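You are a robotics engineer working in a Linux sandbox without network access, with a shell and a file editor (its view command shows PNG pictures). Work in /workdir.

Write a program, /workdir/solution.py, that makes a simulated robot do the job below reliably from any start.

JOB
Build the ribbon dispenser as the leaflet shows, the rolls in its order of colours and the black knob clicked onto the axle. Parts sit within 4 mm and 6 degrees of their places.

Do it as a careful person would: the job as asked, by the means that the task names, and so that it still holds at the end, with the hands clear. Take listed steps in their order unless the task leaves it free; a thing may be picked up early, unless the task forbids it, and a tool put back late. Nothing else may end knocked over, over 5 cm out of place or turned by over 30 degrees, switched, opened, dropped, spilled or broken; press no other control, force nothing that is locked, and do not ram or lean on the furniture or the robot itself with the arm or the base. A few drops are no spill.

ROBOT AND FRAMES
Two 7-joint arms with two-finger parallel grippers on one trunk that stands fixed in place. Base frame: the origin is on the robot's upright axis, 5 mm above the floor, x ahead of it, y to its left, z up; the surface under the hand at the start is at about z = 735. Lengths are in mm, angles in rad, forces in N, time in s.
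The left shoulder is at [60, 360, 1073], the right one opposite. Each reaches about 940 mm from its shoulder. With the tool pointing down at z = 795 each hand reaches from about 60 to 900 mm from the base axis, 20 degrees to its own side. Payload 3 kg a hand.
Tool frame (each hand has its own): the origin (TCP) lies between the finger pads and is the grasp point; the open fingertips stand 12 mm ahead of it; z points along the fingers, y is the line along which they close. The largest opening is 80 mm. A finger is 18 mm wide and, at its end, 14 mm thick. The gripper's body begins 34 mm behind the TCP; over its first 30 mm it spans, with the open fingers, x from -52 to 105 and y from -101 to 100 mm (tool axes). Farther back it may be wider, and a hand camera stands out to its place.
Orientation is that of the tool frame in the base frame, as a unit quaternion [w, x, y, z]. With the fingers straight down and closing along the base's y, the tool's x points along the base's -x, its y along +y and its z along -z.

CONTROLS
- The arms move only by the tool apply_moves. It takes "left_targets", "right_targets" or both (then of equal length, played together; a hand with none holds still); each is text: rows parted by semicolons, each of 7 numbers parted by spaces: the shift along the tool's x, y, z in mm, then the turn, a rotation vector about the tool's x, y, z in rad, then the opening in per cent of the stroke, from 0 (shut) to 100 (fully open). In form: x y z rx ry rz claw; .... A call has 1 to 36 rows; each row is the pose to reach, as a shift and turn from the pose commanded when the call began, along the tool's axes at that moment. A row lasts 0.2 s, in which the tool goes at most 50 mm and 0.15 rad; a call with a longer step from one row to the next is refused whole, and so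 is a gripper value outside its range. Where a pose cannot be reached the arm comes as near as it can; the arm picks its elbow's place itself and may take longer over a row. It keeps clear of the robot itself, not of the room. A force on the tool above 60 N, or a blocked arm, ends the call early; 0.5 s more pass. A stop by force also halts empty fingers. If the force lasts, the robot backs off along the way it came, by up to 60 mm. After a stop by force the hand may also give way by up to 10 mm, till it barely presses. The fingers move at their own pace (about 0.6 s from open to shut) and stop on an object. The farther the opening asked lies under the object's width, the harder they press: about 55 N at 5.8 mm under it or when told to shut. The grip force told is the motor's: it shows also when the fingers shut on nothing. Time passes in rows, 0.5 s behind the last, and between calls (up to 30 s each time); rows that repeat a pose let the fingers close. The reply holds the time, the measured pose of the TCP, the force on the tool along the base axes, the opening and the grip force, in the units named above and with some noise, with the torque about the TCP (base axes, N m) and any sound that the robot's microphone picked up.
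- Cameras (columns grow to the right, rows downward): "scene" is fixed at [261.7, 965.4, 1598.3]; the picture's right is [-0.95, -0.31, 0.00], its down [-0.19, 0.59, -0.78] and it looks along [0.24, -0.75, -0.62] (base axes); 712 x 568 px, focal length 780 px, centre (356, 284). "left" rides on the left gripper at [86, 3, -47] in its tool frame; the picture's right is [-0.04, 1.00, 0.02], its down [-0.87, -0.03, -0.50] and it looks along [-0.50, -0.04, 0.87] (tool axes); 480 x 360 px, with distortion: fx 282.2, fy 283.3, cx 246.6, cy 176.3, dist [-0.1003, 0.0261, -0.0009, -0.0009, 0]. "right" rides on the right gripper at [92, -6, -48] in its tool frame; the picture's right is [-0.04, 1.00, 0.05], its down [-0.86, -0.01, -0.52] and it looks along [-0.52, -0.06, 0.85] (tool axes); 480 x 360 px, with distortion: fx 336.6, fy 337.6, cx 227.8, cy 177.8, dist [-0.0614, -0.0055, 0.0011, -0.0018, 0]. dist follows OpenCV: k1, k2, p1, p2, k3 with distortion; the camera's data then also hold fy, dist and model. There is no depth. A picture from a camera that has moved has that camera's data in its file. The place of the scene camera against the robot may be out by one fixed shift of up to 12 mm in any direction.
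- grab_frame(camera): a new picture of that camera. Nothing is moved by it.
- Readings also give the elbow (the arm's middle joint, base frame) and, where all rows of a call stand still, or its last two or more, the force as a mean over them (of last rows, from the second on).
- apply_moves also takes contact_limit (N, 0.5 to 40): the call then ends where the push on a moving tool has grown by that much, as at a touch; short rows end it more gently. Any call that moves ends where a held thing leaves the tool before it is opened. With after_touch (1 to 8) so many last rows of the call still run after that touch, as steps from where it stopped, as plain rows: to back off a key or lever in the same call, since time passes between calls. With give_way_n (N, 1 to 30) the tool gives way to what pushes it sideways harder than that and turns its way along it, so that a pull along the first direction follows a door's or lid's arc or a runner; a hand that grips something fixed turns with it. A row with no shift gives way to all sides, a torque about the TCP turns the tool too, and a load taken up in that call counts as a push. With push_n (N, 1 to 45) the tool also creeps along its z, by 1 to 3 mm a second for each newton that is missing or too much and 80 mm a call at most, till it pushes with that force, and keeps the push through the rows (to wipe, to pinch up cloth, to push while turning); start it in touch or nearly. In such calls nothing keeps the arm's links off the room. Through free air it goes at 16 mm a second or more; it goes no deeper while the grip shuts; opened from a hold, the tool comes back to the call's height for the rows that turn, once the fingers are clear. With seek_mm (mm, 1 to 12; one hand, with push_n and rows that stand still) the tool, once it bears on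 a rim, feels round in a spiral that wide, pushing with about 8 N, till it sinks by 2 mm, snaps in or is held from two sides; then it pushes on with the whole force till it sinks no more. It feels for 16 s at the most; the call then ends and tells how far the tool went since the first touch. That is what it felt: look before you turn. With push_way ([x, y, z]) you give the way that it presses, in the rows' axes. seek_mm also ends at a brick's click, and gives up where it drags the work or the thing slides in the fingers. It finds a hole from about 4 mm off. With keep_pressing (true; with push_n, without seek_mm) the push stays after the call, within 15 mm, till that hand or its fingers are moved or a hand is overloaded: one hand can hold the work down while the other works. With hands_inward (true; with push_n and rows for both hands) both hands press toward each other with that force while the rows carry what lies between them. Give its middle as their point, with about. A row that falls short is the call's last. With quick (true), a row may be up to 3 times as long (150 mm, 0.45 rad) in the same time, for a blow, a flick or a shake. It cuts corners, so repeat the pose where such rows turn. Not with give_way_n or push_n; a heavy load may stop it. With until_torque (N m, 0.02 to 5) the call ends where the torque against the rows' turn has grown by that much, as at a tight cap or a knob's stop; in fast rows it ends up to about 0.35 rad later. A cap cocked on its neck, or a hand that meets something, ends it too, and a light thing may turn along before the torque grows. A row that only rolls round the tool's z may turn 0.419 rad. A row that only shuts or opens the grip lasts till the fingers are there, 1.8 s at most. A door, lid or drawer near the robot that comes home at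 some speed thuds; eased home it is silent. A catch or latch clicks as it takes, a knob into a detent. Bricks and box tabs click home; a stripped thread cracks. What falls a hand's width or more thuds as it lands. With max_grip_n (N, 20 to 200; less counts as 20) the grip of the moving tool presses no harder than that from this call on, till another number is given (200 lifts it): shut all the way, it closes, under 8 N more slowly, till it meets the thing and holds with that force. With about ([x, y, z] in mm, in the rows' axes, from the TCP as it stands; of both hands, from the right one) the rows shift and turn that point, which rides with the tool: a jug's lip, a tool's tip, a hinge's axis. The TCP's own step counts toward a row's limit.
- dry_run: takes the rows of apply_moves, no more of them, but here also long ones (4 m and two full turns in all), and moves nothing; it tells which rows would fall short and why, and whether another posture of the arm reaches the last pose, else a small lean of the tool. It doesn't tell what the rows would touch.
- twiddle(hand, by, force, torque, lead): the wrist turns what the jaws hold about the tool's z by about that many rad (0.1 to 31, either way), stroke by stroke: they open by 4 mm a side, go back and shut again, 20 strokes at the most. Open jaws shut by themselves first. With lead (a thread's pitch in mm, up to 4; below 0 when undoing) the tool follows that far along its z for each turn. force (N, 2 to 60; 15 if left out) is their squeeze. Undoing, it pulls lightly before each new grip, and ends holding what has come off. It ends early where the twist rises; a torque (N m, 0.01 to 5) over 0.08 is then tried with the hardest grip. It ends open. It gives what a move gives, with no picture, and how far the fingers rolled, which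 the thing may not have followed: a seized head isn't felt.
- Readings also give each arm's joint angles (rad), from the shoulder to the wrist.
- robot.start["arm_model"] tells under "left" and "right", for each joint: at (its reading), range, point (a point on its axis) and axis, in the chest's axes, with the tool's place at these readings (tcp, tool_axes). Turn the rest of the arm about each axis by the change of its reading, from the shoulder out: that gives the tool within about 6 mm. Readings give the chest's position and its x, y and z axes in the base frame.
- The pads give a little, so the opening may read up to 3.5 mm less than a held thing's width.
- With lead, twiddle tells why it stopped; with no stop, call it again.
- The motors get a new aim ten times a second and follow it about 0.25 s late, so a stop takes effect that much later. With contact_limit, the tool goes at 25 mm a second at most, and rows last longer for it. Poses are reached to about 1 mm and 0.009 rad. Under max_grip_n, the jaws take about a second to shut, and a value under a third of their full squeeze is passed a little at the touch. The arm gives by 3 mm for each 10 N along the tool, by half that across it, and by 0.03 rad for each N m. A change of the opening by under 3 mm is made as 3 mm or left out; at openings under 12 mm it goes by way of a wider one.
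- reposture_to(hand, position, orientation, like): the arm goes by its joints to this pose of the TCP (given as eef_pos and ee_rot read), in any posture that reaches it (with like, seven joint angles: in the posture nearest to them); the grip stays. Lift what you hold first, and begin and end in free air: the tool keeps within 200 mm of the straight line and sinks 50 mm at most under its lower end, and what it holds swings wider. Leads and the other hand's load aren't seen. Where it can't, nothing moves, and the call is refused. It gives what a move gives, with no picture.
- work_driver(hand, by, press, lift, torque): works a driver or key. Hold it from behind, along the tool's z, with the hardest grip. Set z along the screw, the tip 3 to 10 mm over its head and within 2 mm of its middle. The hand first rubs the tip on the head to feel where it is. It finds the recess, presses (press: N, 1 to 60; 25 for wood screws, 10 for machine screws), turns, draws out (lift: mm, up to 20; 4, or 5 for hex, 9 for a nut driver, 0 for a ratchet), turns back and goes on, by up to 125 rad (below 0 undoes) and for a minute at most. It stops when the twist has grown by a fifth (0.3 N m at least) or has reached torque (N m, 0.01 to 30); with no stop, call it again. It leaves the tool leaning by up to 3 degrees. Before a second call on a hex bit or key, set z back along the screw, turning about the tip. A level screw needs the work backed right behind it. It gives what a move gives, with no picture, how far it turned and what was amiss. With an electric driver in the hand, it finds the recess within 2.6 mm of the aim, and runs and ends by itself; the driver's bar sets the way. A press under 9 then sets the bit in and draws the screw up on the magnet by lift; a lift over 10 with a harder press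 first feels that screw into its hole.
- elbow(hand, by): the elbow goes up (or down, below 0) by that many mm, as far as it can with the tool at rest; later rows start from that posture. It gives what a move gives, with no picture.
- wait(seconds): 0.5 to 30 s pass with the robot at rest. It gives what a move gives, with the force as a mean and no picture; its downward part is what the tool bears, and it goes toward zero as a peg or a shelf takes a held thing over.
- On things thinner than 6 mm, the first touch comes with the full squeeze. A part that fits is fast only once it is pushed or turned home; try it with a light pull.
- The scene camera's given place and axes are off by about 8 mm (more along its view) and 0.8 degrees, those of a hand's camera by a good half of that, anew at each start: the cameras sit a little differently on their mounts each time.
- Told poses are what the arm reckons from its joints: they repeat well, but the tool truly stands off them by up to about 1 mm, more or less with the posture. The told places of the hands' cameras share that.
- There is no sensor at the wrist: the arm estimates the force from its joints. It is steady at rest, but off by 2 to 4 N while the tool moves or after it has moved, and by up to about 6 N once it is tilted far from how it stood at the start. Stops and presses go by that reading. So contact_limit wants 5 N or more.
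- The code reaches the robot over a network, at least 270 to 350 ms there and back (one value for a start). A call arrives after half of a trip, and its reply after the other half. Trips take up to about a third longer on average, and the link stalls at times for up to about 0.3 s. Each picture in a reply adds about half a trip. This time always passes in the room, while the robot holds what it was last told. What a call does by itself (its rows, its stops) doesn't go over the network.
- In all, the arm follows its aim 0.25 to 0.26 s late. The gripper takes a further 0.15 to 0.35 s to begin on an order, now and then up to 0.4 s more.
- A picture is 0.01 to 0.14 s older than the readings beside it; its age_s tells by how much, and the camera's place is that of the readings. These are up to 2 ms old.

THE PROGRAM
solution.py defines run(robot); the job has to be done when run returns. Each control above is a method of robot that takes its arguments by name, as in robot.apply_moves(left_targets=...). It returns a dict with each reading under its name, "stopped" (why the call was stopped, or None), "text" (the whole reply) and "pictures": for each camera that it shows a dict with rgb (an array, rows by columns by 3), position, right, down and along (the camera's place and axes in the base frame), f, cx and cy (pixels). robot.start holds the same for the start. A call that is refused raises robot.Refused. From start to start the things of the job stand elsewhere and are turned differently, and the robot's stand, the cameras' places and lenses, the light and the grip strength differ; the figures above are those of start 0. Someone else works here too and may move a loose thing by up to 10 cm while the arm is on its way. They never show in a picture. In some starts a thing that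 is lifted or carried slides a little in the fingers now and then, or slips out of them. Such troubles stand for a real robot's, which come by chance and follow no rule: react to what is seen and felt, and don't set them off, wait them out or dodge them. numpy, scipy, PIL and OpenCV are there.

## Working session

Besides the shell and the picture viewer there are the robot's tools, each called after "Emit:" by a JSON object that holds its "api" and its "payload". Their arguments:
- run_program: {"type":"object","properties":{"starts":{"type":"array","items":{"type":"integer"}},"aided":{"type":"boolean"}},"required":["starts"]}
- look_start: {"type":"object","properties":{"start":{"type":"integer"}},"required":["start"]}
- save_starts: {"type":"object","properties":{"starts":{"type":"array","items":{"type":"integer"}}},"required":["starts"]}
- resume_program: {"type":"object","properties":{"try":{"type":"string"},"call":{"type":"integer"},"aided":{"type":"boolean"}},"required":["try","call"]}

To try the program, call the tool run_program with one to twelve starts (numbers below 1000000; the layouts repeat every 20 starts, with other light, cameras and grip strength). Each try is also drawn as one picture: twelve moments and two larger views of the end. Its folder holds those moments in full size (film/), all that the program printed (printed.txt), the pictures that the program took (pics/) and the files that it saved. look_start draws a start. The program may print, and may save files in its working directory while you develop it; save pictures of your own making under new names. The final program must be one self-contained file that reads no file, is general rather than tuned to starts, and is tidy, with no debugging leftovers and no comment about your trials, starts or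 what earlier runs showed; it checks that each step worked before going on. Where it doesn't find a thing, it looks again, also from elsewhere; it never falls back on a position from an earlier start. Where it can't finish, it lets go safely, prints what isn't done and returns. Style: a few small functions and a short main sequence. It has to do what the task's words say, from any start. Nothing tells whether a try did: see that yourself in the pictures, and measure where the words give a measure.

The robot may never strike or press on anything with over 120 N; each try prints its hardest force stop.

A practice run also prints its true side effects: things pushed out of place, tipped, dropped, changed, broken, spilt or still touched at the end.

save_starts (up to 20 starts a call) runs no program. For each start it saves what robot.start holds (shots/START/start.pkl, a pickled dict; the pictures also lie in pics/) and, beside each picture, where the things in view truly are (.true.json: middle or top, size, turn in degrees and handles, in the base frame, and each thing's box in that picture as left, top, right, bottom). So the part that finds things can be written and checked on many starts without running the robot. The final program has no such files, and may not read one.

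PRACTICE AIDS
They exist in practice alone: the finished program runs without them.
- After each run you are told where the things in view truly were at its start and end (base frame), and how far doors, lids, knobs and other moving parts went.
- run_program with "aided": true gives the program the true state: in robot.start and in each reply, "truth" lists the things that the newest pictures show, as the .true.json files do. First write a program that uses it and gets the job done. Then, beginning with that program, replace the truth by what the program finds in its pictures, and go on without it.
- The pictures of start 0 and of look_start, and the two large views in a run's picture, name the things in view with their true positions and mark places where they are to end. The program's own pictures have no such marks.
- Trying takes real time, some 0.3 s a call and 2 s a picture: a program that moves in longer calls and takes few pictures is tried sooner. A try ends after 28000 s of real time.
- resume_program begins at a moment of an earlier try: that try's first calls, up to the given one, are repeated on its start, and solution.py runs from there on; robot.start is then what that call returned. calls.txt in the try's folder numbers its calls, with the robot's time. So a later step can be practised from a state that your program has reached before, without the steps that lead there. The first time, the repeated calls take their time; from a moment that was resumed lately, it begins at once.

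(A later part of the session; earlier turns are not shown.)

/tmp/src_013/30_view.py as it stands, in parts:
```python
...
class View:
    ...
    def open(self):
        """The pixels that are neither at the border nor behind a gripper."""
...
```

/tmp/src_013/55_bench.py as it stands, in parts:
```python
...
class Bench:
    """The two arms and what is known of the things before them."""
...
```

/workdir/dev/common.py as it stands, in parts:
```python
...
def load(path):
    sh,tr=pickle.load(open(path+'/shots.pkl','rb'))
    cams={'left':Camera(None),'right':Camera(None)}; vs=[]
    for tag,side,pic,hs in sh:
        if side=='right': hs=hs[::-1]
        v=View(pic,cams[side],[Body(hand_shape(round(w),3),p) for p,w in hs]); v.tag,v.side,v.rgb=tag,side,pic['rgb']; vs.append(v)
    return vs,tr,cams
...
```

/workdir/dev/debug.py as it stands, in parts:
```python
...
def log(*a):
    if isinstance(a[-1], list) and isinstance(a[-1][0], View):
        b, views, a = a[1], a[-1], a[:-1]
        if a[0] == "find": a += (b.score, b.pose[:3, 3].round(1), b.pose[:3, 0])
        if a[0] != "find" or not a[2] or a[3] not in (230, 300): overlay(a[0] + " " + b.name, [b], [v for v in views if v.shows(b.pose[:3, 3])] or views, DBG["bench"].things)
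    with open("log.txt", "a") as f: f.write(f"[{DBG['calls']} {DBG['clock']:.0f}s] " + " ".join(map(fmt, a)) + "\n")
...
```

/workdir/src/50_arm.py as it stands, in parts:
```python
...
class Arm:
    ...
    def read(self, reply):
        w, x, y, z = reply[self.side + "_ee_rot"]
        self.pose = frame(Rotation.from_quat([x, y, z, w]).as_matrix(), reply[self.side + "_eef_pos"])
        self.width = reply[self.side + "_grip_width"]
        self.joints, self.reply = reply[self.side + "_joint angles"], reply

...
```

```bash
cd /workdir && cat > dev/lg.sh <<'EOF'
#!/bin/bash
# lg.sh run [from-pattern] [lines] [width]
sed -n "/${2:-checkpoint}/,\$p" /workdir/runs/$1/log.txt | grep -v "   follow" | sed "s/{'contact_limit': [0-9]*} stopped in//; s/  */ /g; s/ hand)/)/; s/hand would fall short//" | awk '/dry:/{if(p)next;p=1;print;next}{p=0;print}' | head -${3:-1000} | cut -c1-${4:-240}
EOF
dev/lg.sh 015_start11 "plan axle"
```

```text
[335 733s] plan axle w21 r(709,-532,766 y88 l-12 d603 r66)>r(592,-206,783 y75 l-12 d455 r23)
[338 738s] pick axle s0.83 e[ 0.1 0.4 -0.5] (0.94 0.23)
[345 751s] grip axle s0.77 e[-1.5 -2.7 2.1] [ 3.3 -0.4 2.1 0.7 0.7 0.3] 1 20.10
[352 766s] grip2 axle s1.01 e[-0.3 0.4 0.3] [ 0.1 -0.1 0.3 -0. 0.1 0. ]
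[361 787s] sight base s0.91 e[-0.3 0.2 1. ] [ 0.2 -0.1 0.3 -0.1 -0. -0.1]
[361 787s] grip axle s1.08 e[0.1 0.8 0.5] [ 0. -0.2 -0.1 -0. -0.1 0.1] 3 20.10
[366 800s] at [198.2 -0.6 -0.1 0.2 -0. 0.1]
[369 803s] in [173.8 0.5 -0.1 0.2 0.1 0.1] base s0.88 e[-0. 0.9 0.8] [-0.7 0.1 -0.2 0. -0.2 0. ]
[372 818s] at [32.5 -0.3 -0. 0.2 0.1 0.2]
[375 820s] in [15.5 0.7 0.9 0.3 0.2 0.3] base s0.86 e[-0. 1.1 0.5] [-0.2 -0.1 -0.3 -0. 0. -0. ]
[381 836s] backed [1.04 0.77 0.55 0.36]
[392 858s] check axle s0.93 e[-0.2 -0.1 1.3] 0.87 [ 0.9 0.4 0.4 0. 0.4 -0.1] [ 0.9 0.9 0.6 26.3 24.4 25.7]
[393 861s] checkpoint
[394 864s] plan knob w21 r(833,-519,767 y-34 l-25 d646 r-78)>r(613,100,766 y-180 l48 d569 r53) via
[397 870s] pick knob s0.79 e[ 0.4 -0.3 -0.1] (1.40 0.14)
[405 889s] grip knob s0.75 e[-0.5 0.2 -0.2] [-0. 0. -0. -0. -0. -0.] 1 20.10
[416 917s] find knob s0.90 e[0.5 0.3 0.3] True 25 0.51 [617.5 103.3 762.3] [1. 0.01 0.04]
[416 917s] plan knob w21 l(614,103,767 y0 l-25 d475 r84)>l(649,1,786 y-105 l-25 d593 r-48)
[419 923s] pick knob s0.85 e[-0.2 0.4 0.3] (0.70 0.20)
[426 938s] grip knob s0.82 e[-0.1 1.2 0.4] [-0. 0. 0. 0. 0. 0.] 1 20.10
[431 948s] sight base s0.89 e[0.5 0.7 0.4] [-0.2 0.1 -0.1 0.1 0.1 -0.1]
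[431 948s] grip knob s0.82 e[ 0.8 -0.2 1.1] [-0. 0. -0.1 0. 0. 0. ] 2 20.10
[435 961s] backed [1.03 0.77 0.54 0.36]
[436 962s] checkpoint
[438 966s] press [-2.6 0.5 -0.1 0.1 0.3 0.3] [ 1.9 0.2 -0.7 -0. 0. 0.1]
[441 969s] move: {'push_n': 10} l[ 2.1 9.3 0.4 -0.26 -0.03 -0.15][650. -0. 786.] r[-1.5 -6.8 1.2 -0.19 -0.03 -0.22][ 591. -211. 784.]
[441 969s] press [-1.5 1.7 0.2 0.1 0.3 0.3] [ 3.5 -0.3 -2.3 0.1 0.2 0.3]
[444 973s] move: {'push_n': 15} l[ 3.8 14.2 1.6 -0.23 0.03 -0.24][650. -1. 786.] r[-1.7 -7.8 0.8 -0.21 -0.02 -0.22][ 591. -212. 784.]
[444 973s] press [-0.9 1.6 0.4 0.2 0.3 0.4] [ 4.3 -0.6 -2.6 0.1 0.4 0.2]
[447 976s] move: {'push_n': 20} l[ 3.5 19.3 1.3 -0.41 -0.06 -0.22][650. -3. 786.] r[-3.1 -9.3 1.2 -0.37 -0.06 -0.29][ 591. -214. 784.]
[447 976s] press [1.1 2.3 0.2 0.2 0.5 0.4] [ 5.8 -0.9 -3.6 0.1 0.5 0.3]
[450 980s] move: {'push_n': 25} l[ 5.1 24.5 1. -0.4 -0.07 -0.19][650. -6. 786.] r[ -3.7 -14.8 -0.3 -0.27 0.05 -0.27][ 591. -216. 784.]
[450 980s] press [3.9 2.7 0.5 0.2 0.5 0.5] [ 8. -1.5 -5.3 0.3 0.7 0.3]
[453 983s] move: {'push_n': 30} l[ 6.2 29.3 3.6 -0.23 -0.08 -0.18][649. -9. 786.] r[ -5.5 -21.2 -0.4 -0.29 0. -0.18][ 590. -220. 784.]
[453 983s] press [7.5 3.4 0.4 0.1 0.7 0.6] [10.9 -1.9 -7.2 0.4 0.8 0.5]
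[456 987s] move: {'push_n': 35} l[ 7.8 34. 2. -0.32 -0.13 -0.11][649. -12. 786.] r[ -6.4 -25.7 -0.4 -0.31 0.1 -0.21][ 590. -222. 784.]
[456 987s] press [10.1 3.5 0.7 0.1 0.7 0.8] [13. -2.3 -8.6 0.5 1. 0.6]
[459 990s] move: {'push_n': 40} heard: snap l[ 6.3 36.2 1.2 -0.12 -0.19 -0.12][649. -15. 786.] r[ -7.6 -29.3 0.1 -0.38 0.14 -0.25][ 590. -224. 784.]
[459 990s] press [13.2 4.8 0.5 0.2 0.8 0.9] [14.4 -2.6 -9.7 0.5 1.2 0.7]
[462 994s] move: {'push_n': 45} l[10. 43.5 0.7 -0.25 -0.05 -0.24][648. -19. 786.] r[ -9.9 -35.5 0.4 -0.41 0.01 -0.21][ 590. -228. 784.]
[473 1014s] check knob s0.82 e[-0.1 0.1 0.1] 0.41 [ 0.4 -0.3 -0.6 -0. -1.2 -1. ] [0.82]
[474 1018s] checkpoint
[476 1026s] plan rail w21 r(613,-447,767 y75 l-1 d473 r40)>r(625,-102,832 y75 l0 d535 r5)
[479 1030s] pick rail s0.96 e[0. 0.9 0.7] (2.19 0.19)
[481 1037s] move: row 2 (right): touch; r[-0.9 0.6 0.5 0.03 -0.08 -0.01][ 611. -445. 768.]
[481 1037s] TROUBLE the right arm did not get there: stopped in row 2 (right): the force on the tool changed by as much as was asked; the commanded pose now lies on the row's line, as far along as the tool got
[491 1054s] find base s0.81 e[ 0.4 -0. 0.8] True 25 0.28 [ 618.8 -126. 746.5] [-0.26 -0.96 0. ]
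[497 1066s] find rail s0.89 e[-0. 0.1 0.6] True 25 0.35 [ 605. -469.9 763.6] [-0.25 -0.97 -0.04]
[499 1072s] plan rail w21 r(598,-493,765 y75 l-22 d457 r66)>r(612,-149,833 y75 l-20 d470 r25)
[502 1076s] pick rail s0.98 e[ 0. -1.1 0.6] (1.14 0.17)
[509 1089s] grip rail s0.83 e[ 1.1 3.5 -48.4] [ -4.3 0.2 -49.7 0.5 -32.3 -1.2] 1 20.40
[512 1095s] grip2 rail s0.94 e[-0.3 -0.5 1. ] [-0.2 -0.1 -0.3 -0.1 -0.4 0.1]
[517 1102s] sight base s0.88 e[ 0.2 -0.3 0.8] [ 0.4 -0.1 0. -0. -0. -0.1]
[517 1102s] grip rail s0.94 e[-0.3 -0.9 0.3] [-0.2 -0. 0.1 -0. 0.1 -0. ] 2 20.40
[518 1106s] at [-0.2 0.2 19.3 -0.1 -0.2 0.1]
[521 1108s] in [-0.2 0.3 1.2 0.1 -0. 0.1] base s0.92 e[ 0.3 -0.3 0.8] [-0.1 0.1 -0. -0. 0. 0. ]
[530 1128s] check rail s0.99 e[-0.2 0.2 0.3] 0.84 [-0.5 -0.2 1.2 0.7 -0.1 0.1] [ 1. 1. 1. 19.2 13.2 14.7]
[533 1136s] checkpoint
[533 1136s] cpu 169.23
```

View /workdir/runs/015_start11/film.png

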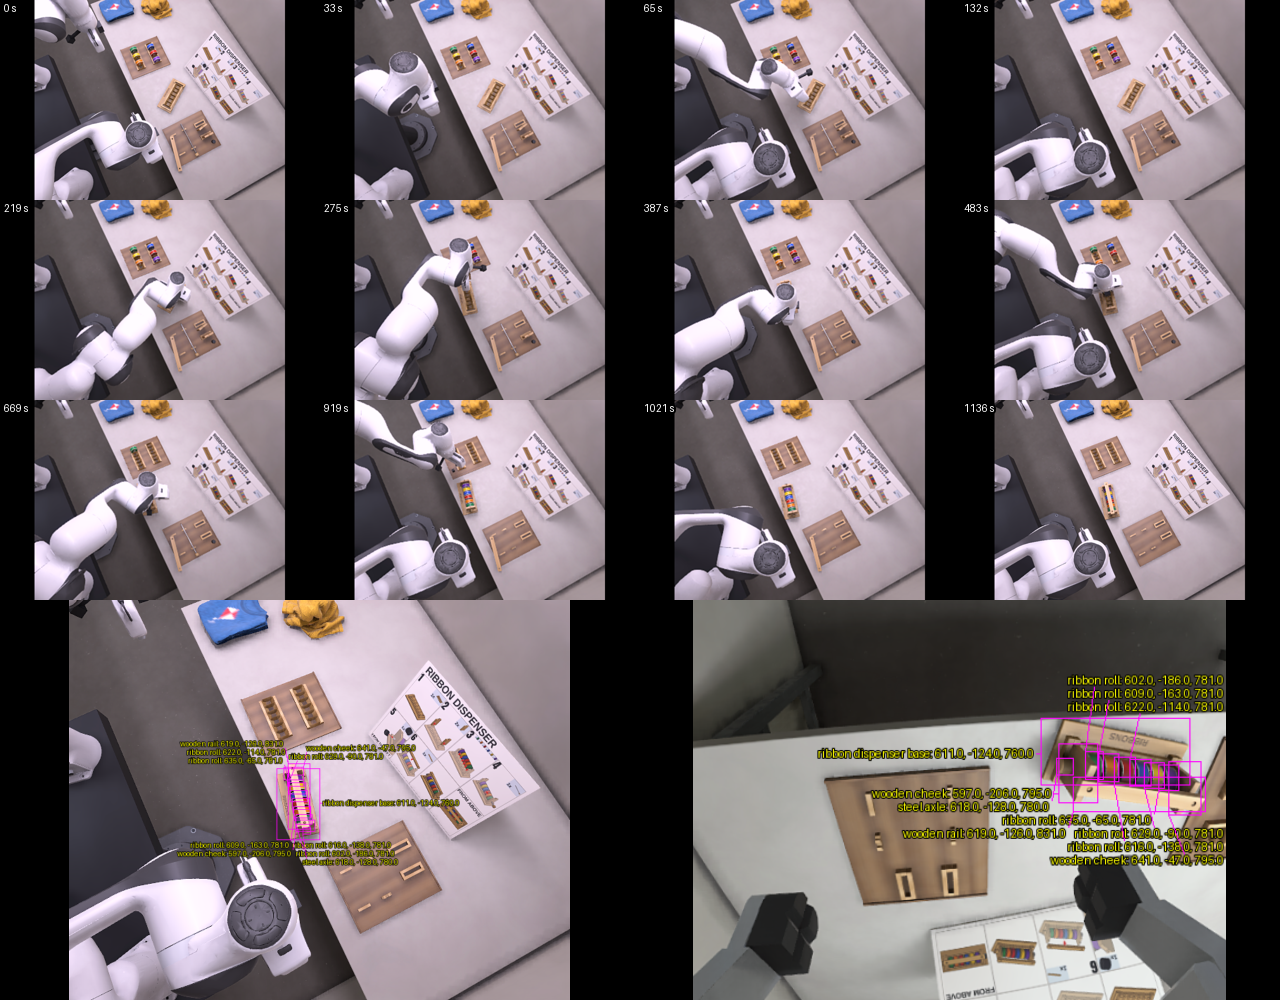

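```bash
cd /workdir && dev/lg.sh 015_start0 "check axle" 62 200; echo; dev/lg.sh 015_start14 "check axle" 42 200
```

```text
[534 1103s] check axle s0.87 e[-1. -2.7 0.3] 0.92 [ 3.1 -1.3 0.1 0. -1.8 0.1] [ 0.8 0.9 0.6 18.3 29.7 27.2]
[535 1107s] checkpoint
[537 1112s] plan knob w20 r(585,-369,751 y23 l0 d451 r-21)>r(520,50,746 y-195 l-0 d541 r78) via
[540 1117s] pick knob s0.90 e[ 0.5 1.1 -0.5] (1.15 0.16)
[547 1133s] grip knob s0.58 e[ 7.9 -0.4 1. ] [ -1.6 -0.7 8.5 -2.4 -35.2 -10.2] 1 19.00
[550 1139s] grip2 knob s0.48 e[-8.9 2.4 11. ] [-11.6 2.1 -8.3 -0.4 -4. -2.5]
[550 1139s] TROUBLE no way was found to take the knob
[562 1162s] find base s0.86 e[-0.3 1.1 -0.5] True 25 0.28 [593.1 -8. 734.8] [-0.01 -1. -0. ]
[564 1169s] TROUBLE no way was found to take the knob
[571 1184s] move: row 2 (right): touch; r[-2. -2.4 1.7 0.1 -0.02 -0.09][586. 75. 834.]
[603 1232s] find knob s0.41 e[ -41.8 -117.8 42.2] False 25 0.02 [565.2 46.2 786.2] [0.99 0.1 0.07]
[612 1247s] find knob s0.85 e[ 0. 0.1 -0.2] True 150 0.35 [607. 164.1 743.8] [-0.08 1. 0.04]
[618 1259s] find knob s0.80 e[ 0.4 1. -0.4] True 25 0.51 [607.4 165. 743.6] [ 0.1 -0.99 -0.06]
[626 1276s] find base s0.88 e[-0.1 0.4 -0.6] True 25 0.29 [593.3 -8.6 734.6] [-0.01 -1. -0. ]
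[633 1290s] find knob s0.79 e[ 0.7 1. -0.4] True 25 0.48 [607.7 165. 743.6] [ 0.1 -0.99 -0.06]
[634 1294s] plan knob w20 l(608,158,746 y-85 l0 d510 r-19)>l(527,100,748 y0 l-0 d462 r74) via
[637 1300s] pick knob s0.77 e[-0.1 0.9 -0.4] (0.76 0.01)
[644 1314s] grip knob s0.58 e[ 9.2 -0.2 -10.2] [10.7 -0.4 -8.9 1.1 36.8 2.2] 1 19.20
[647 1320s] grip2 knob s0.78 e[-1.4 0.3 -1.3] [ 0.1 0. 0. 0. -0. -0. ]
[657 1343s] find knob s0.89 e[0.1 0.7 0.3] True 25 0.42 [521.1 99.7 744.3] [-1. -0. -0.04]
[657 1343s] plan knob w20 l(517,100,749 y-0 l-25 d405 r91)>l(594,90,773 y-91 l-25 d494 r-39)
[660 1348s] pick knob s0.86 e[-0.8 1. 0.3] (0.86 0.29)
[667 1362s] grip knob s0.64 e[ -1.2 -11.6 -3.3] [12.2 -0.7 -2.8 0.1 10.5 2.4] 1 19.50
[670 1368s] grip2 knob s0.45 e[0.6 0.6 0.5] [-0. -0. 0. -0. 0. -0.]
[675 1378s] sight base s0.89 e[-0.4 0.6 -0.6] [-0.2 -0.3 0.1 -0. -0. 0.2]
[675 1378s] grip knob s0.41 e[-0.8 0.1 -0.8] [-0. 0. 0. 0. -0. 0.] 2 19.50
[679 1391s] backed [1.01 0.75 0.52 0.34]
[680 1392s] checkpoint
[682 1396s] move: row 9 (left): touch; l[ 1.7 0.3 -1.4 0.03 0.22 0.01][594. 99. 773.]
[682 1396s] press [-10.2 0.5 -0.4 -0.2 -0.1 0. ] [ 1. 0.2 -0.6 0.1 -0.1 -0.1]
[685 1400s] move: {'push_n': 10} l[ 0.2 9.9 -1.4 -0.13 0.17 0.04][594. 94. 773.] r[ -1.9 -10.5 0.6 0.02 0.1 -0.33][ 594. -128. 772.]
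[685 1400s] press [-5.7 1. -0.3 -0.2 0.1 0.2] [ 7.6 -1.4 -5.7 0.5 0.4 0.3]
[688 1403s] move: {'push_n': 15} l[ 0.6 14.6 -0.9 0.03 0.25 0.05][595. 91. 773.] r[ -1.5 -12.9 0.6 -0.17 0.13 -0.31][ 594. -130. 772.]
[688 1403s] press [-2.8 1.3 -0.3 -0.1 0.1 0.4] [ 9.8 -2.2 -7.2 0.6 0.7 0.4]
[691 1407s] move: {'push_n': 20} l[ 0.6 18.2 -0.9 0.13 0.14 0.07][596. 89. 773.] r[ -2.4 -18. -0.9 0. 0.06 -0.36][ 595. -132. 772.]
[691 1407s] press [-0.8 2. -0.1 -0.2 0.3 0.4] [11.3 -2.5 -8.4 0.8 0.8 0.4]
[694 1410s] move: {'push_n': 25} l[ 0.7 24.6 -0.6 0.04 0.18 0.1 ][596. 87. 773.] r[ -1.6 -22.1 -1.5 0. 0.13 -0.33][ 596. -135. 772.]
[694 1410s] press [ 1.8 2.3 -0. -0.1 0.4 0.5] [ 13.4 -3.5 -10.4 0.8 0.9 0.6]
[697 1414s] move: {'push_n': 30} l[ 0.3 28.1 -1.1 0.15 0.14 0.14][596. 82. 773.] r[ -0.6 -24.5 -1.4 -0.11 0.19 -0.29][ 596. -137. 772.]
[697 1414s] press [ 6.8 2.8 -0.2 -0.2 0.5 0.6] [ 15. -3.9 -11.2 0.9 1. 0.6]
[700 1417s] move: {'push_n': 35} l[ 0.8 34. -1.1 0.1 0.13 0.1 ][597. 78. 773.] r[ -0.4 -31.9 -1.3 0. 0.19 -0.25][ 596. -140. 772.]
[700 1417s] press [10.2 3.8 -0.2 -0.2 0.6 0.8] [ 17.4 -4.3 -13.4 1.1 1.2 0.6]
[703 1421s] move: {'push_n': 40} l[ 0.4 37.1 0.3 0.12 0.14 -0.14][597. 67. 773.] r[ -0.7 -34.2 0.4 -0.15 0.12 -0.23][ 597. -142. 772.]
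[703 1421s] press [21.4 4.1 -0.2 -0.1 0.6 0.9] [ 18.5 -4.4 -14.2 1. 1.3 0.8]
[706 1424s] move: {'push_n': 45} l[ 0.4 44. 0.9 0.22 0.35 -0.11][598. 63. 773.] r[ -0.9 -41.5 0.1 -0.15 0.22 -0.19][ 598. -146. 772.]
[716 1442s] check knob s0.38 e[ 11.5 -83. 23.2] 0.12 [-0. 1.6 -2.7 -0. 0.7 -0.1] [0.38]
[716 1442s] TROUBLE the knob does not sit in its place
[716 1442s] CRASH Traceback (most recent call last):
 File "solution.py", line 1729, in run
 try: _run0(robot)
 ~~~~~^^^^^^^
 File "solution.py", line 1638, in run
 persist({Axle: thread, Knob: click_on}.get(type(part), put_in), bench, part)
 ~~~~~~~^^^^^^^^^^^^^^^^^^^^^^^^^^^^^^^^^^^^^^^^^^^^^^^^^^^^^^^^^^^^^^^^^^^^^
 File "solution.py", line 1627, in persist
 raise Trouble(reason)
<run_path>.Trouble: the knob does not sit in its place

[716 1442s] cpu 194.98

[394 873s] check axle s0.88 e[-0.3 -0.8 0.3] 0.89 [ 0.3 0.4 0.7 -0. 1.1 0.2] [ 0.9 0.8 0.6 22.7 25.4 20. ]
[395 876s] checkpoint
[396 879s] plan knob w22 r(880,-547,763 y-207 l37 d678 r106)>r(664,-196,757 y-30 l-25 d506 r-109) via
[400 888s] pick knob s0.56 e[-1.7 0. -1.4] (5.56 6.49)
[400 888s] TROUBLE the knob is not where it was seen
[411 908s] find base s0.83 e[-0.3 0.1 -0.4] True 25 0.26 [642.7 -33.5 741.7] [-0.09 -1. 0. ]
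[417 920s] find knob s0.88 e[-0.1 -0.6 -0.4] True 25 0.56 [ 874.9 -546.6 755.6] [ 0.04 -0.01 -1. ]
[418 925s] plan knob w22 r(875,-547,763 y-203 l48 d667 r102)>r(664,-196,757 y-30 l-25 d506 r-109) via
[422 935s] pick knob s0.90 e[-0.8 -0.6 -0.3] (0.75 0.01)
[430 953s] grip knob s0.62 e[ 0. -0.2 4.4] [ 0. 0. -0.1 -0. 0. 0. ] 1 18.90
[439 971s] find knob s0.89 e[ 0.5 -0.4 -2.5] True 25 0.58 [ 679.5 -204.4 750.5] [ 0.86 -0.52 0. ]
[439 971s] plan knob w22 l(676,-202,755 y-211 l25 d689 r-118)>l(652,72,783 y85 l25 d556 r136)
[445 988s] pick knob s0.79 e[-0.4 0.1 -2.5] (1.03 0.46)
[454 1011s] grip knob s0.72 e[-0.2 1. -2.2] [ 0. 0. -0. 0. -0. 0.] 1 20.90
[459 1021s] sight base s0.44 e[ 5.8 -2.2 -0.2] [-0.5 -2. 0.2 -0. 0.1 -0.3]
[459 1021s] grip knob s0.47 e[ 2.3 21. -25.8] [-21.8 0.6 -23.2 0.7 52.8 1.3] 2 20.90
[459 1021s] TROUBLE the knob has slid in the fingers
[499 1089s] find rail s0.99 e[ 0.2 -0.6 -0.6] True 25 0.70 [ 669.2 -447.6 761.4] [0.04 1. 0. ]
[506 1103s] find knob s0.68 e[21.4 78.9 10. ] False 25 0.17 [687.4 168.9 760. ] [-0.94 0.1 -0.34]
[515 1118s] find knob s0.94 e[-0.5 -0.5 -0.9] True 150 0.57 [665.5 89.5 749.1] [-0.01 0.01 1. ]
[521 1132s] find knob s0.88 e[-0.8 -0.5 -0.7] True 25 0.55 [665.2 89.5 749.3] [0.01 0.01 1. ]
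[529 1149s] find base s0.70 e[ 0.8 3.5 -0.8] True 25 0.24 [635.6 -27.8 741.3] [-0.16 -0.99 0. ]
[537 1166s] find knob s0.92 e[-0.7 -0.4 -0.6] True 25 0.58 [665.3 89.6 749.4] [0.01 0.01 1. ]
[538 1172s] TROUBLE no way was found to take the knob
[538 1172s] CRASH Traceback (most recent call last):
 File "solution.py", line 1729, in run
 try: _run0(robot)
 ~~~~~^^^^^^^
 File "solution.py", line 1638, in run
 persist({Axle: thread, Knob: click_on}.get(type(part), put_in), bench, part)
 ~~~~~~~^^^^^^^^^^^^^^^^^^^^^^^^^^^^^^^^^^^^^^^^^^^^^^^^^^^^^^^^^^^^^^^^^^^^^
 File "solution.py", line 1627, in persist
 raise Trouble(reason)
<run_path>.Trouble: no way was found to take the knob

[538 1172s] cpu 168.42
```

```bash
cd /workdir && cat dev/mm.py; ls runs/015_start0/pics | tail -60 | grep png | tr '\n' ' '; python3 - <<'EOF'
import cv2,numpy as np
fs=['015_start0/f550_follow_knob.jpg','015_start0/f675_follow_knob.jpg','015_start11/f431_follow_knob.jpg','015_start14/f459_follow_knob.jpg']
cv2.imwrite('/workdir/dev/a.png',cv2.resize(np.vstack([cv2.imread('/workdir/runs/'+f) for f in fs]),None,fx=.8,fy=.8,interpolation=cv2.INTER_AREA))
EOF
```

```text
import sys,cv2,numpy as np
# mm.py out scale ncols rot files...
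out,sc,nc,rot=sys.argv[1],float(sys.argv[2]),int(sys.argv[3]),int(sys.argv[4])
ims=[]
for f in sys.argv[5:]:
    im=cv2.imread(f)
    if im.shape[:2]!=(360,480): im=cv2.resize(im,(480,360),interpolation=cv2.INTER_AREA)
    elif rot: im=im[::-1,::-1]
    im=cv2.resize(im,None,fx=sc,fy=sc,interpolation=cv2.INTER_CUBIC if sc>1 else cv2.INTER_AREA)
    cv2.putText(im,f.split('/')[-1][:-4],(5,16),0,0.5,(0,255,255),1); ims.append(im)
while len(ims)%nc: ims.append(ims[0]*0)
cv2.imwrite(out,np.vstack([np.hstack(ims[i:i+nc]) for i in range(0,len(ims),nc)]))
685_left.png 688_left.png 692_left.png 699_left.png 702_right.png 710_left.png 713_left.png 716_left.png 723_left.png 726_right.png 728_left.png 731_right.png 739_left.png 740_right.png 742_left.png 743_right.png 745_left.png 746_right.png 748_left.png 749_right.png 752_left.png 753_right.png 755_left.png 756_right.png 758_left.png 759_right.png 761_left.png 762_right.png 770_left.png 773_left.png 
```

View /workdir/dev/a.png

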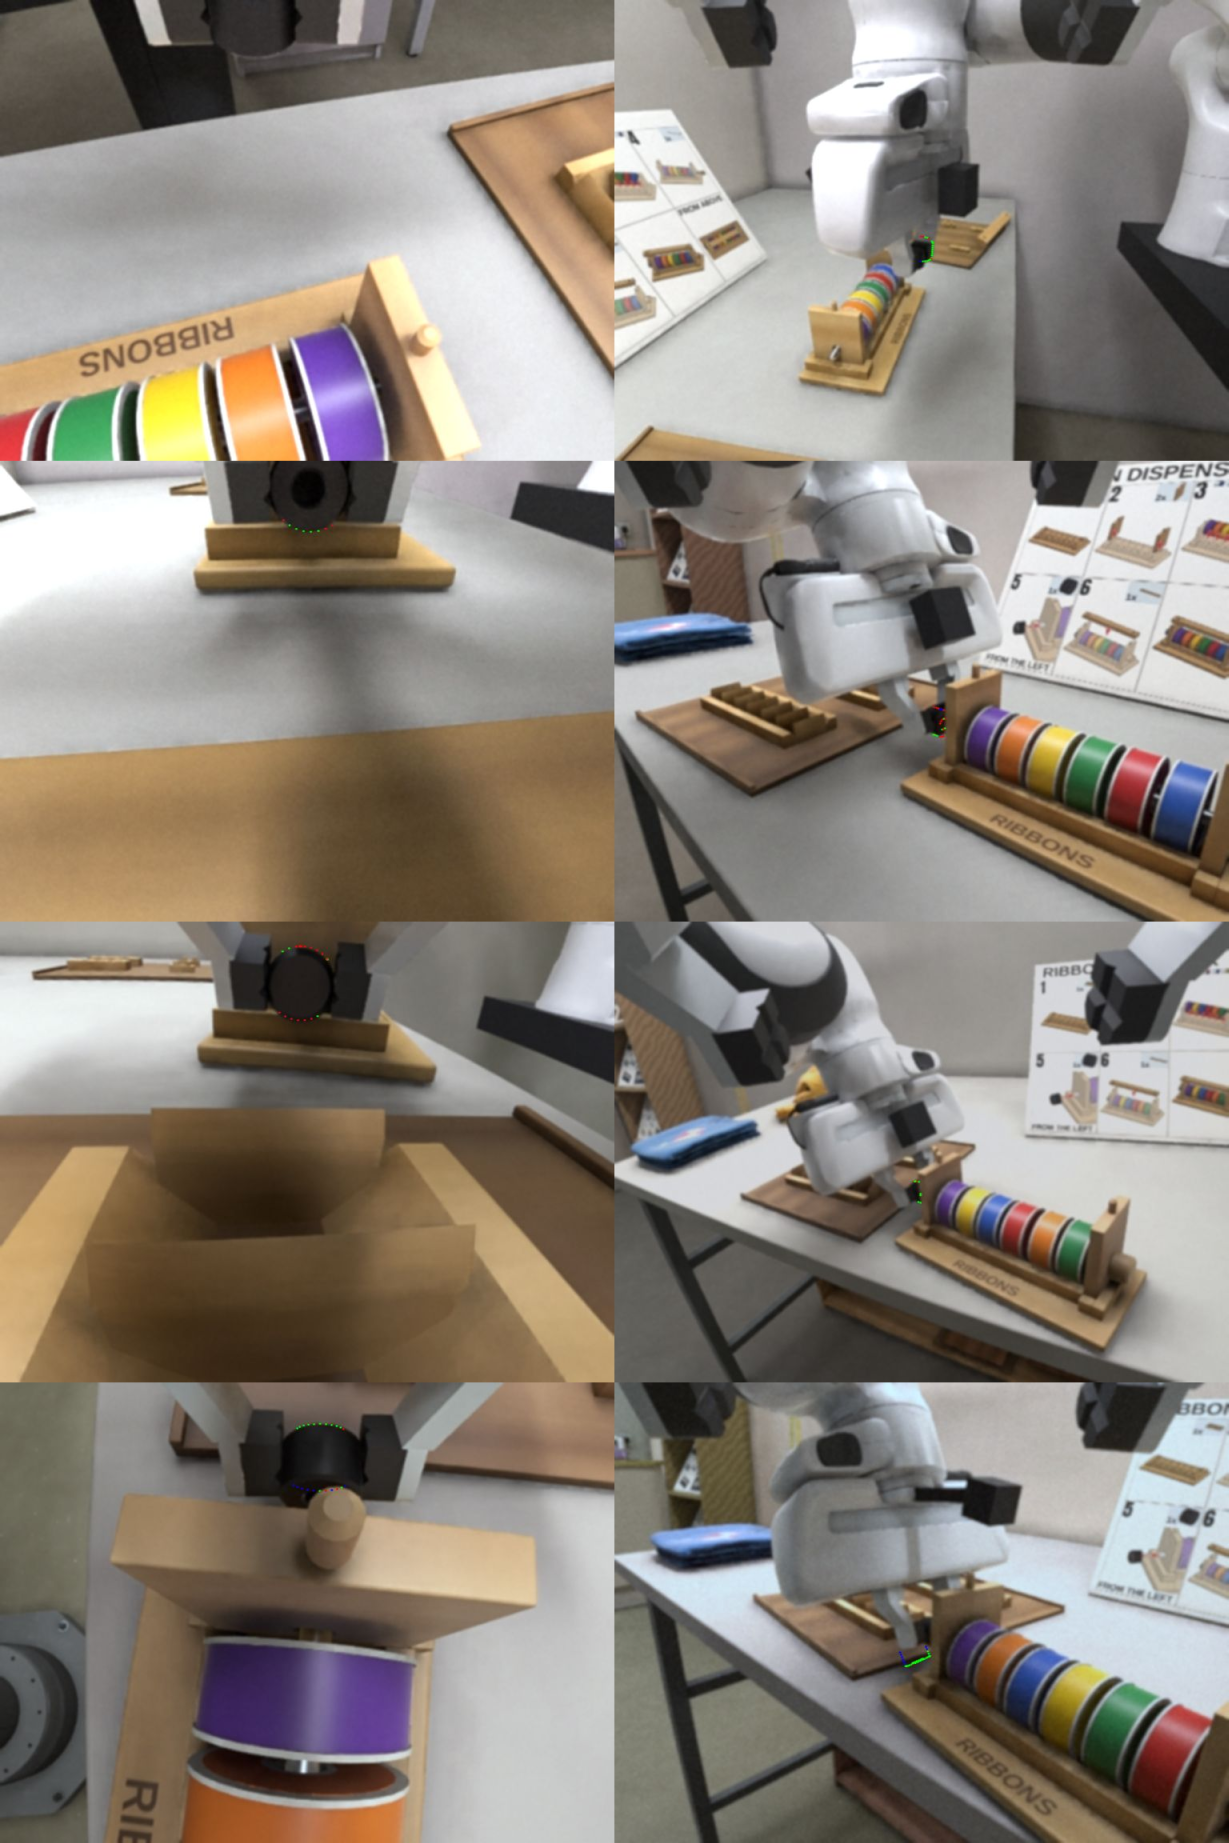

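```bash
cd /workdir && cat > dev/moved.py <<'EOF'
import sys,pickle,numpy as np
# moved.py run word : when things with this word in their name moved
sh=pickle.load(open(f'/workdir/runs/{sys.argv[1]}/ck.pkl','rb'))[1]; known=[]
for c,side,hs,tr,st in sh:
    for t in tr:
        if sys.argv[2] in t['name']:
            k=[k for k in known if np.linalg.norm(k[0]-t['centre'])<float(sys.argv[3]) ]
            if not k: known.append([np.array(t['centre']),c]); print(c,t['centre'],t['yaw'],'last seen at old',known[-2][1] if len(known)>1 else '')
            else: k[0][1]=c
EOF
python3 dev/moved.py 015_start14 base 2; python3 - <<'EOF'
exec(open('/workdir/dev/common.py').read())
M=[]
for f in glob.glob('/workdir/shots/*/start.pkl'):
    class R: start=pickle.load(open(f,'rb'))
    for a in Bench(R).arms: m=a.camera.mount; M.append([*m[:3,3],np.degrees(np.arcsin(-m[0,2]))])
print(len(M),np.min(M,0),np.mean(M,0),np.max(M,0))
EOF
dev/lg.sh 015_start3 "check right" 16 200; echo;  dev/lg.sh 015_start6 "plan red" 16 200;echo; dev/lg.sh 015_start7 "plan green" 14 200
```

```text
6 [778.0, -52.0, 757.0] -117.0 last seen at old 
102 [631.0, -39.0, 863.0] -95.0 last seen at old 95
108 [632.0, -39.0, 757.0] -95.0 last seen at old 102
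132 [632.0, -41.0, 757.0] -95.0 last seen at old 128
217 [634.0, -39.0, 757.0] -95.0 last seen at old 161
371 [634.0, -36.0, 757.0] -95.0 last seen at old 366
376 [635.0, -33.0, 757.0] -95.0 last seen at old 372
436 [627.0, -30.0, 757.0] -99.0 last seen at old 430
52 [ 82.39  -6.9  -51.6   29.83] [ 89.1   -0.32 -47.37  34.01] [ 95.2    5.9  -42.3   39.27]
[187 395s] check right cheek s0.89 e[ 0.2 -0.1 -2.1] 0.89 [ 0.3 -0.2 0.8 -0.2 -0.7 0. ] [ 0.9 0.9 0.9 29.6 26.8 28. ]
[188 398s] checkpoint
[190 403s] plan purple roll w51 l(714,210,765 y-94 l17 d604 r-25)>l(539,92,768 y-103 l17 d491 r-17)
[193 408s] pick purple roll s0.78 e[ 0.4 2.3 -1.5] (1.08 1.21)
[196 416s] TROUBLE the fingers did not close on the purple roll
[206 429s] find base s0.94 e[ 0.3 0.4 -2.5] True 25 0.45 [524.3 27.5 728.3] [-0.23 -0.97 -0. ]
[212 439s] find purple roll s0.75 e[ 0.4 0.7 -2.1] True 25 0.32 [714.4 209.7 761.9] [ 0.12 0.99 -0.01]
[213 444s] plan purple roll w51 l(714,210,764 y-97 l17 d602 r-27)>l(540,92,767 y-103 l17 d491 r-17)
[216 449s] pick purple roll s0.78 e[ 0.3 2. -2. ] (1.31 0.19)
[219 456s] TROUBLE the fingers did not close on the purple roll
[252 501s] find orange roll s0.73 e[ 0.3 0. -2.3] True 25 0.39 [605.3 301. 761.7] [ 0.11 0.99 -0. ]
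[258 511s] find blue roll s0.83 e[ 0.3 -0.2 -2.5] True 25 0.39 [611.3 354.8 761.5] [-0.11 -0.99 0. ]
[264 522s] find green roll s0.76 e[ 1.2 0.8 -2.8] True 25 0.30 [726.2 315.8 761.2] [-0.11 -0.99 -0. ]
[270 533s] find yellow roll s0.80 e[-0.1 0.7 -2.3] True 25 0.41 [719.9 262.7 761.7] [-0.1 -0.99 0. ]
[276 544s] find red roll s0.70 e[ 0.9 0.5 -2.4] True 25 0.32 [599.9 248.5 761.6] [ 0.11 0.99 -0.01]
[282 556s] find base s0.92 e[ 0.2 0.4 -2.5] True 25 0.46 [524.2 27.5 728.3] [-0.23 -0.97 -0. ]

[279 598s] plan red roll w47 l(672,354,771 y-88 l0 d533 r-42)>l(602,-37,774 y-90 l-0 d592 r-9)
[282 602s] pick red roll s0.74 e[-0.1 0.1 -1.6] (0.43 0.71)
[289 616s] grip red roll s0.90 e[-0.9 0.8 -1.5] [ 0. 0.2 -0.1 0. -0.1 -0. ] 1 46.40
[291 621s] sight base s0.79 e[-0.1 -0.6 -2.4] [ 0.1 -0.1 -0.2 -0. 0. -0.1]
[291 621s] grip red roll s0.86 e[ 0.1 0.7 -2.1] [-0. 0.1 0. 0. 0. -0. ] 1 46.40
[292 624s] at [ 0.5 0.4 27.6 0. 0. -0. ]
[293 627s] move: row 11 (left): touch; l[ 0.6 0. 0.8 -0.1 0.24 0.17][603. -38. 779.]
[294 627s] in [-0. 0.8 5.8 0.2 -0.1 -0.2] base s0.85 e[ 0.2 -0.6 -2.6] [ 0. 0.3 -0.2 0. 0. 0. ]
[296 632s] at [-0.8 1.7 27. 0.1 -0. -0.2]
[297 635s] move: row 11 (left): touch; l[-1.3 -1.2 0.7 0.09 0.05 0.26][605. -38. 779.]
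[298 635s] in [ 0.2 2.6 5.7 0.3 -0.1 -0.2] base s0.95 e[ 0.3 0.4 -2.7] [ 0. 0.1 -0.1 -0.1 0. -0. ]
[300 640s] at [ 1.3 -0.3 27.8 0.3 0. -0.2]
[301 643s] move: row 11 (left): touch; l[-0.2 0.1 1.4 -0.08 0.05 0.2 ][602. -40. 779.]
[302 643s] in [ 2. -0.6 6.2 0.3 -0.1 -0.2] base s0.96 e[ 0.2 1.4 -2.9] [-0. -0.1 -0.2 0. -0. -0. ]
[304 648s] at [-1.9 -1.5 27.4 0.3 0.1 -0.2]
[305 651s] move: row 11 (left): touch; l[ 0.4 -1.3 2.3 0.01 0.21 0.1 ][602. -37. 779.]

[250 539s] plan green roll w47 l(720,336,778 y-114 l0 d579 r-67)>l(615,-12,780 y-81 l-0 d586 r-2)
[253 544s] pick green roll s0.78 e[-0.2 -0.2 1.3] (1.95 0.19)
[260 558s] grip green roll s0.72 e[-0.2 -0.2 1.3] [-0.1 0.1 -0.1 0. 0. -0. ] 1 45.90
[262 563s] sight base s0.79 e[-0.4 0.6 -1.1] [ 0. -0.3 -0.3 0. 0.1 0. ]
[262 563s] grip green roll s0.74 e[-0.9 0.2 0.7] [-0.1 0. -0.1 0. -0. -0. ] 1 45.90
[263 566s] at [ 0.3 -0.1 27.9 0. 0. 0.2]
[265 569s] in [1.1 0.3 2.9 0.3 0.1 0.1] base s0.82 e[-1.4 0.6 -1.5] [-0. 0.1 -0.4 0. -0.1 0.2]
[267 573s] at [-0.1 2. 28. -0. 0.1 0. ]
[268 577s] move: row 11 (left): touch; l[ 0.7 1. -1.6 -0.04 -0.03 0.01][617. -13. 783.]
[269 577s] in [ 7.3 1.1 4. 0.6 -0. 0.3] base s0.71 e[-1.6 7.3 -1.3] [-6.6 0.8 0.2 -0.2 0.1 -0.3]
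[271 582s] at [ 1.6 -1.2 28.2 -0.1 -0.2 -0.2]
[272 584s] move: row 8 (left): touch; l[ 2. 1.9 -1.6 -0.13 -0.1 -0.03][615. -8. 798.]
[273 584s] in [ 1.6 -0.2 19.3 -0.1 -0.1 -0.1] base s0.88 e[-1.3 7.3 -1.3] [ 0. 0.3 0. 0. 0.1 -0.1]
[275 588s] at [-1.6 -1.1 27.9 -0.1 -0.3 -0.1]
```

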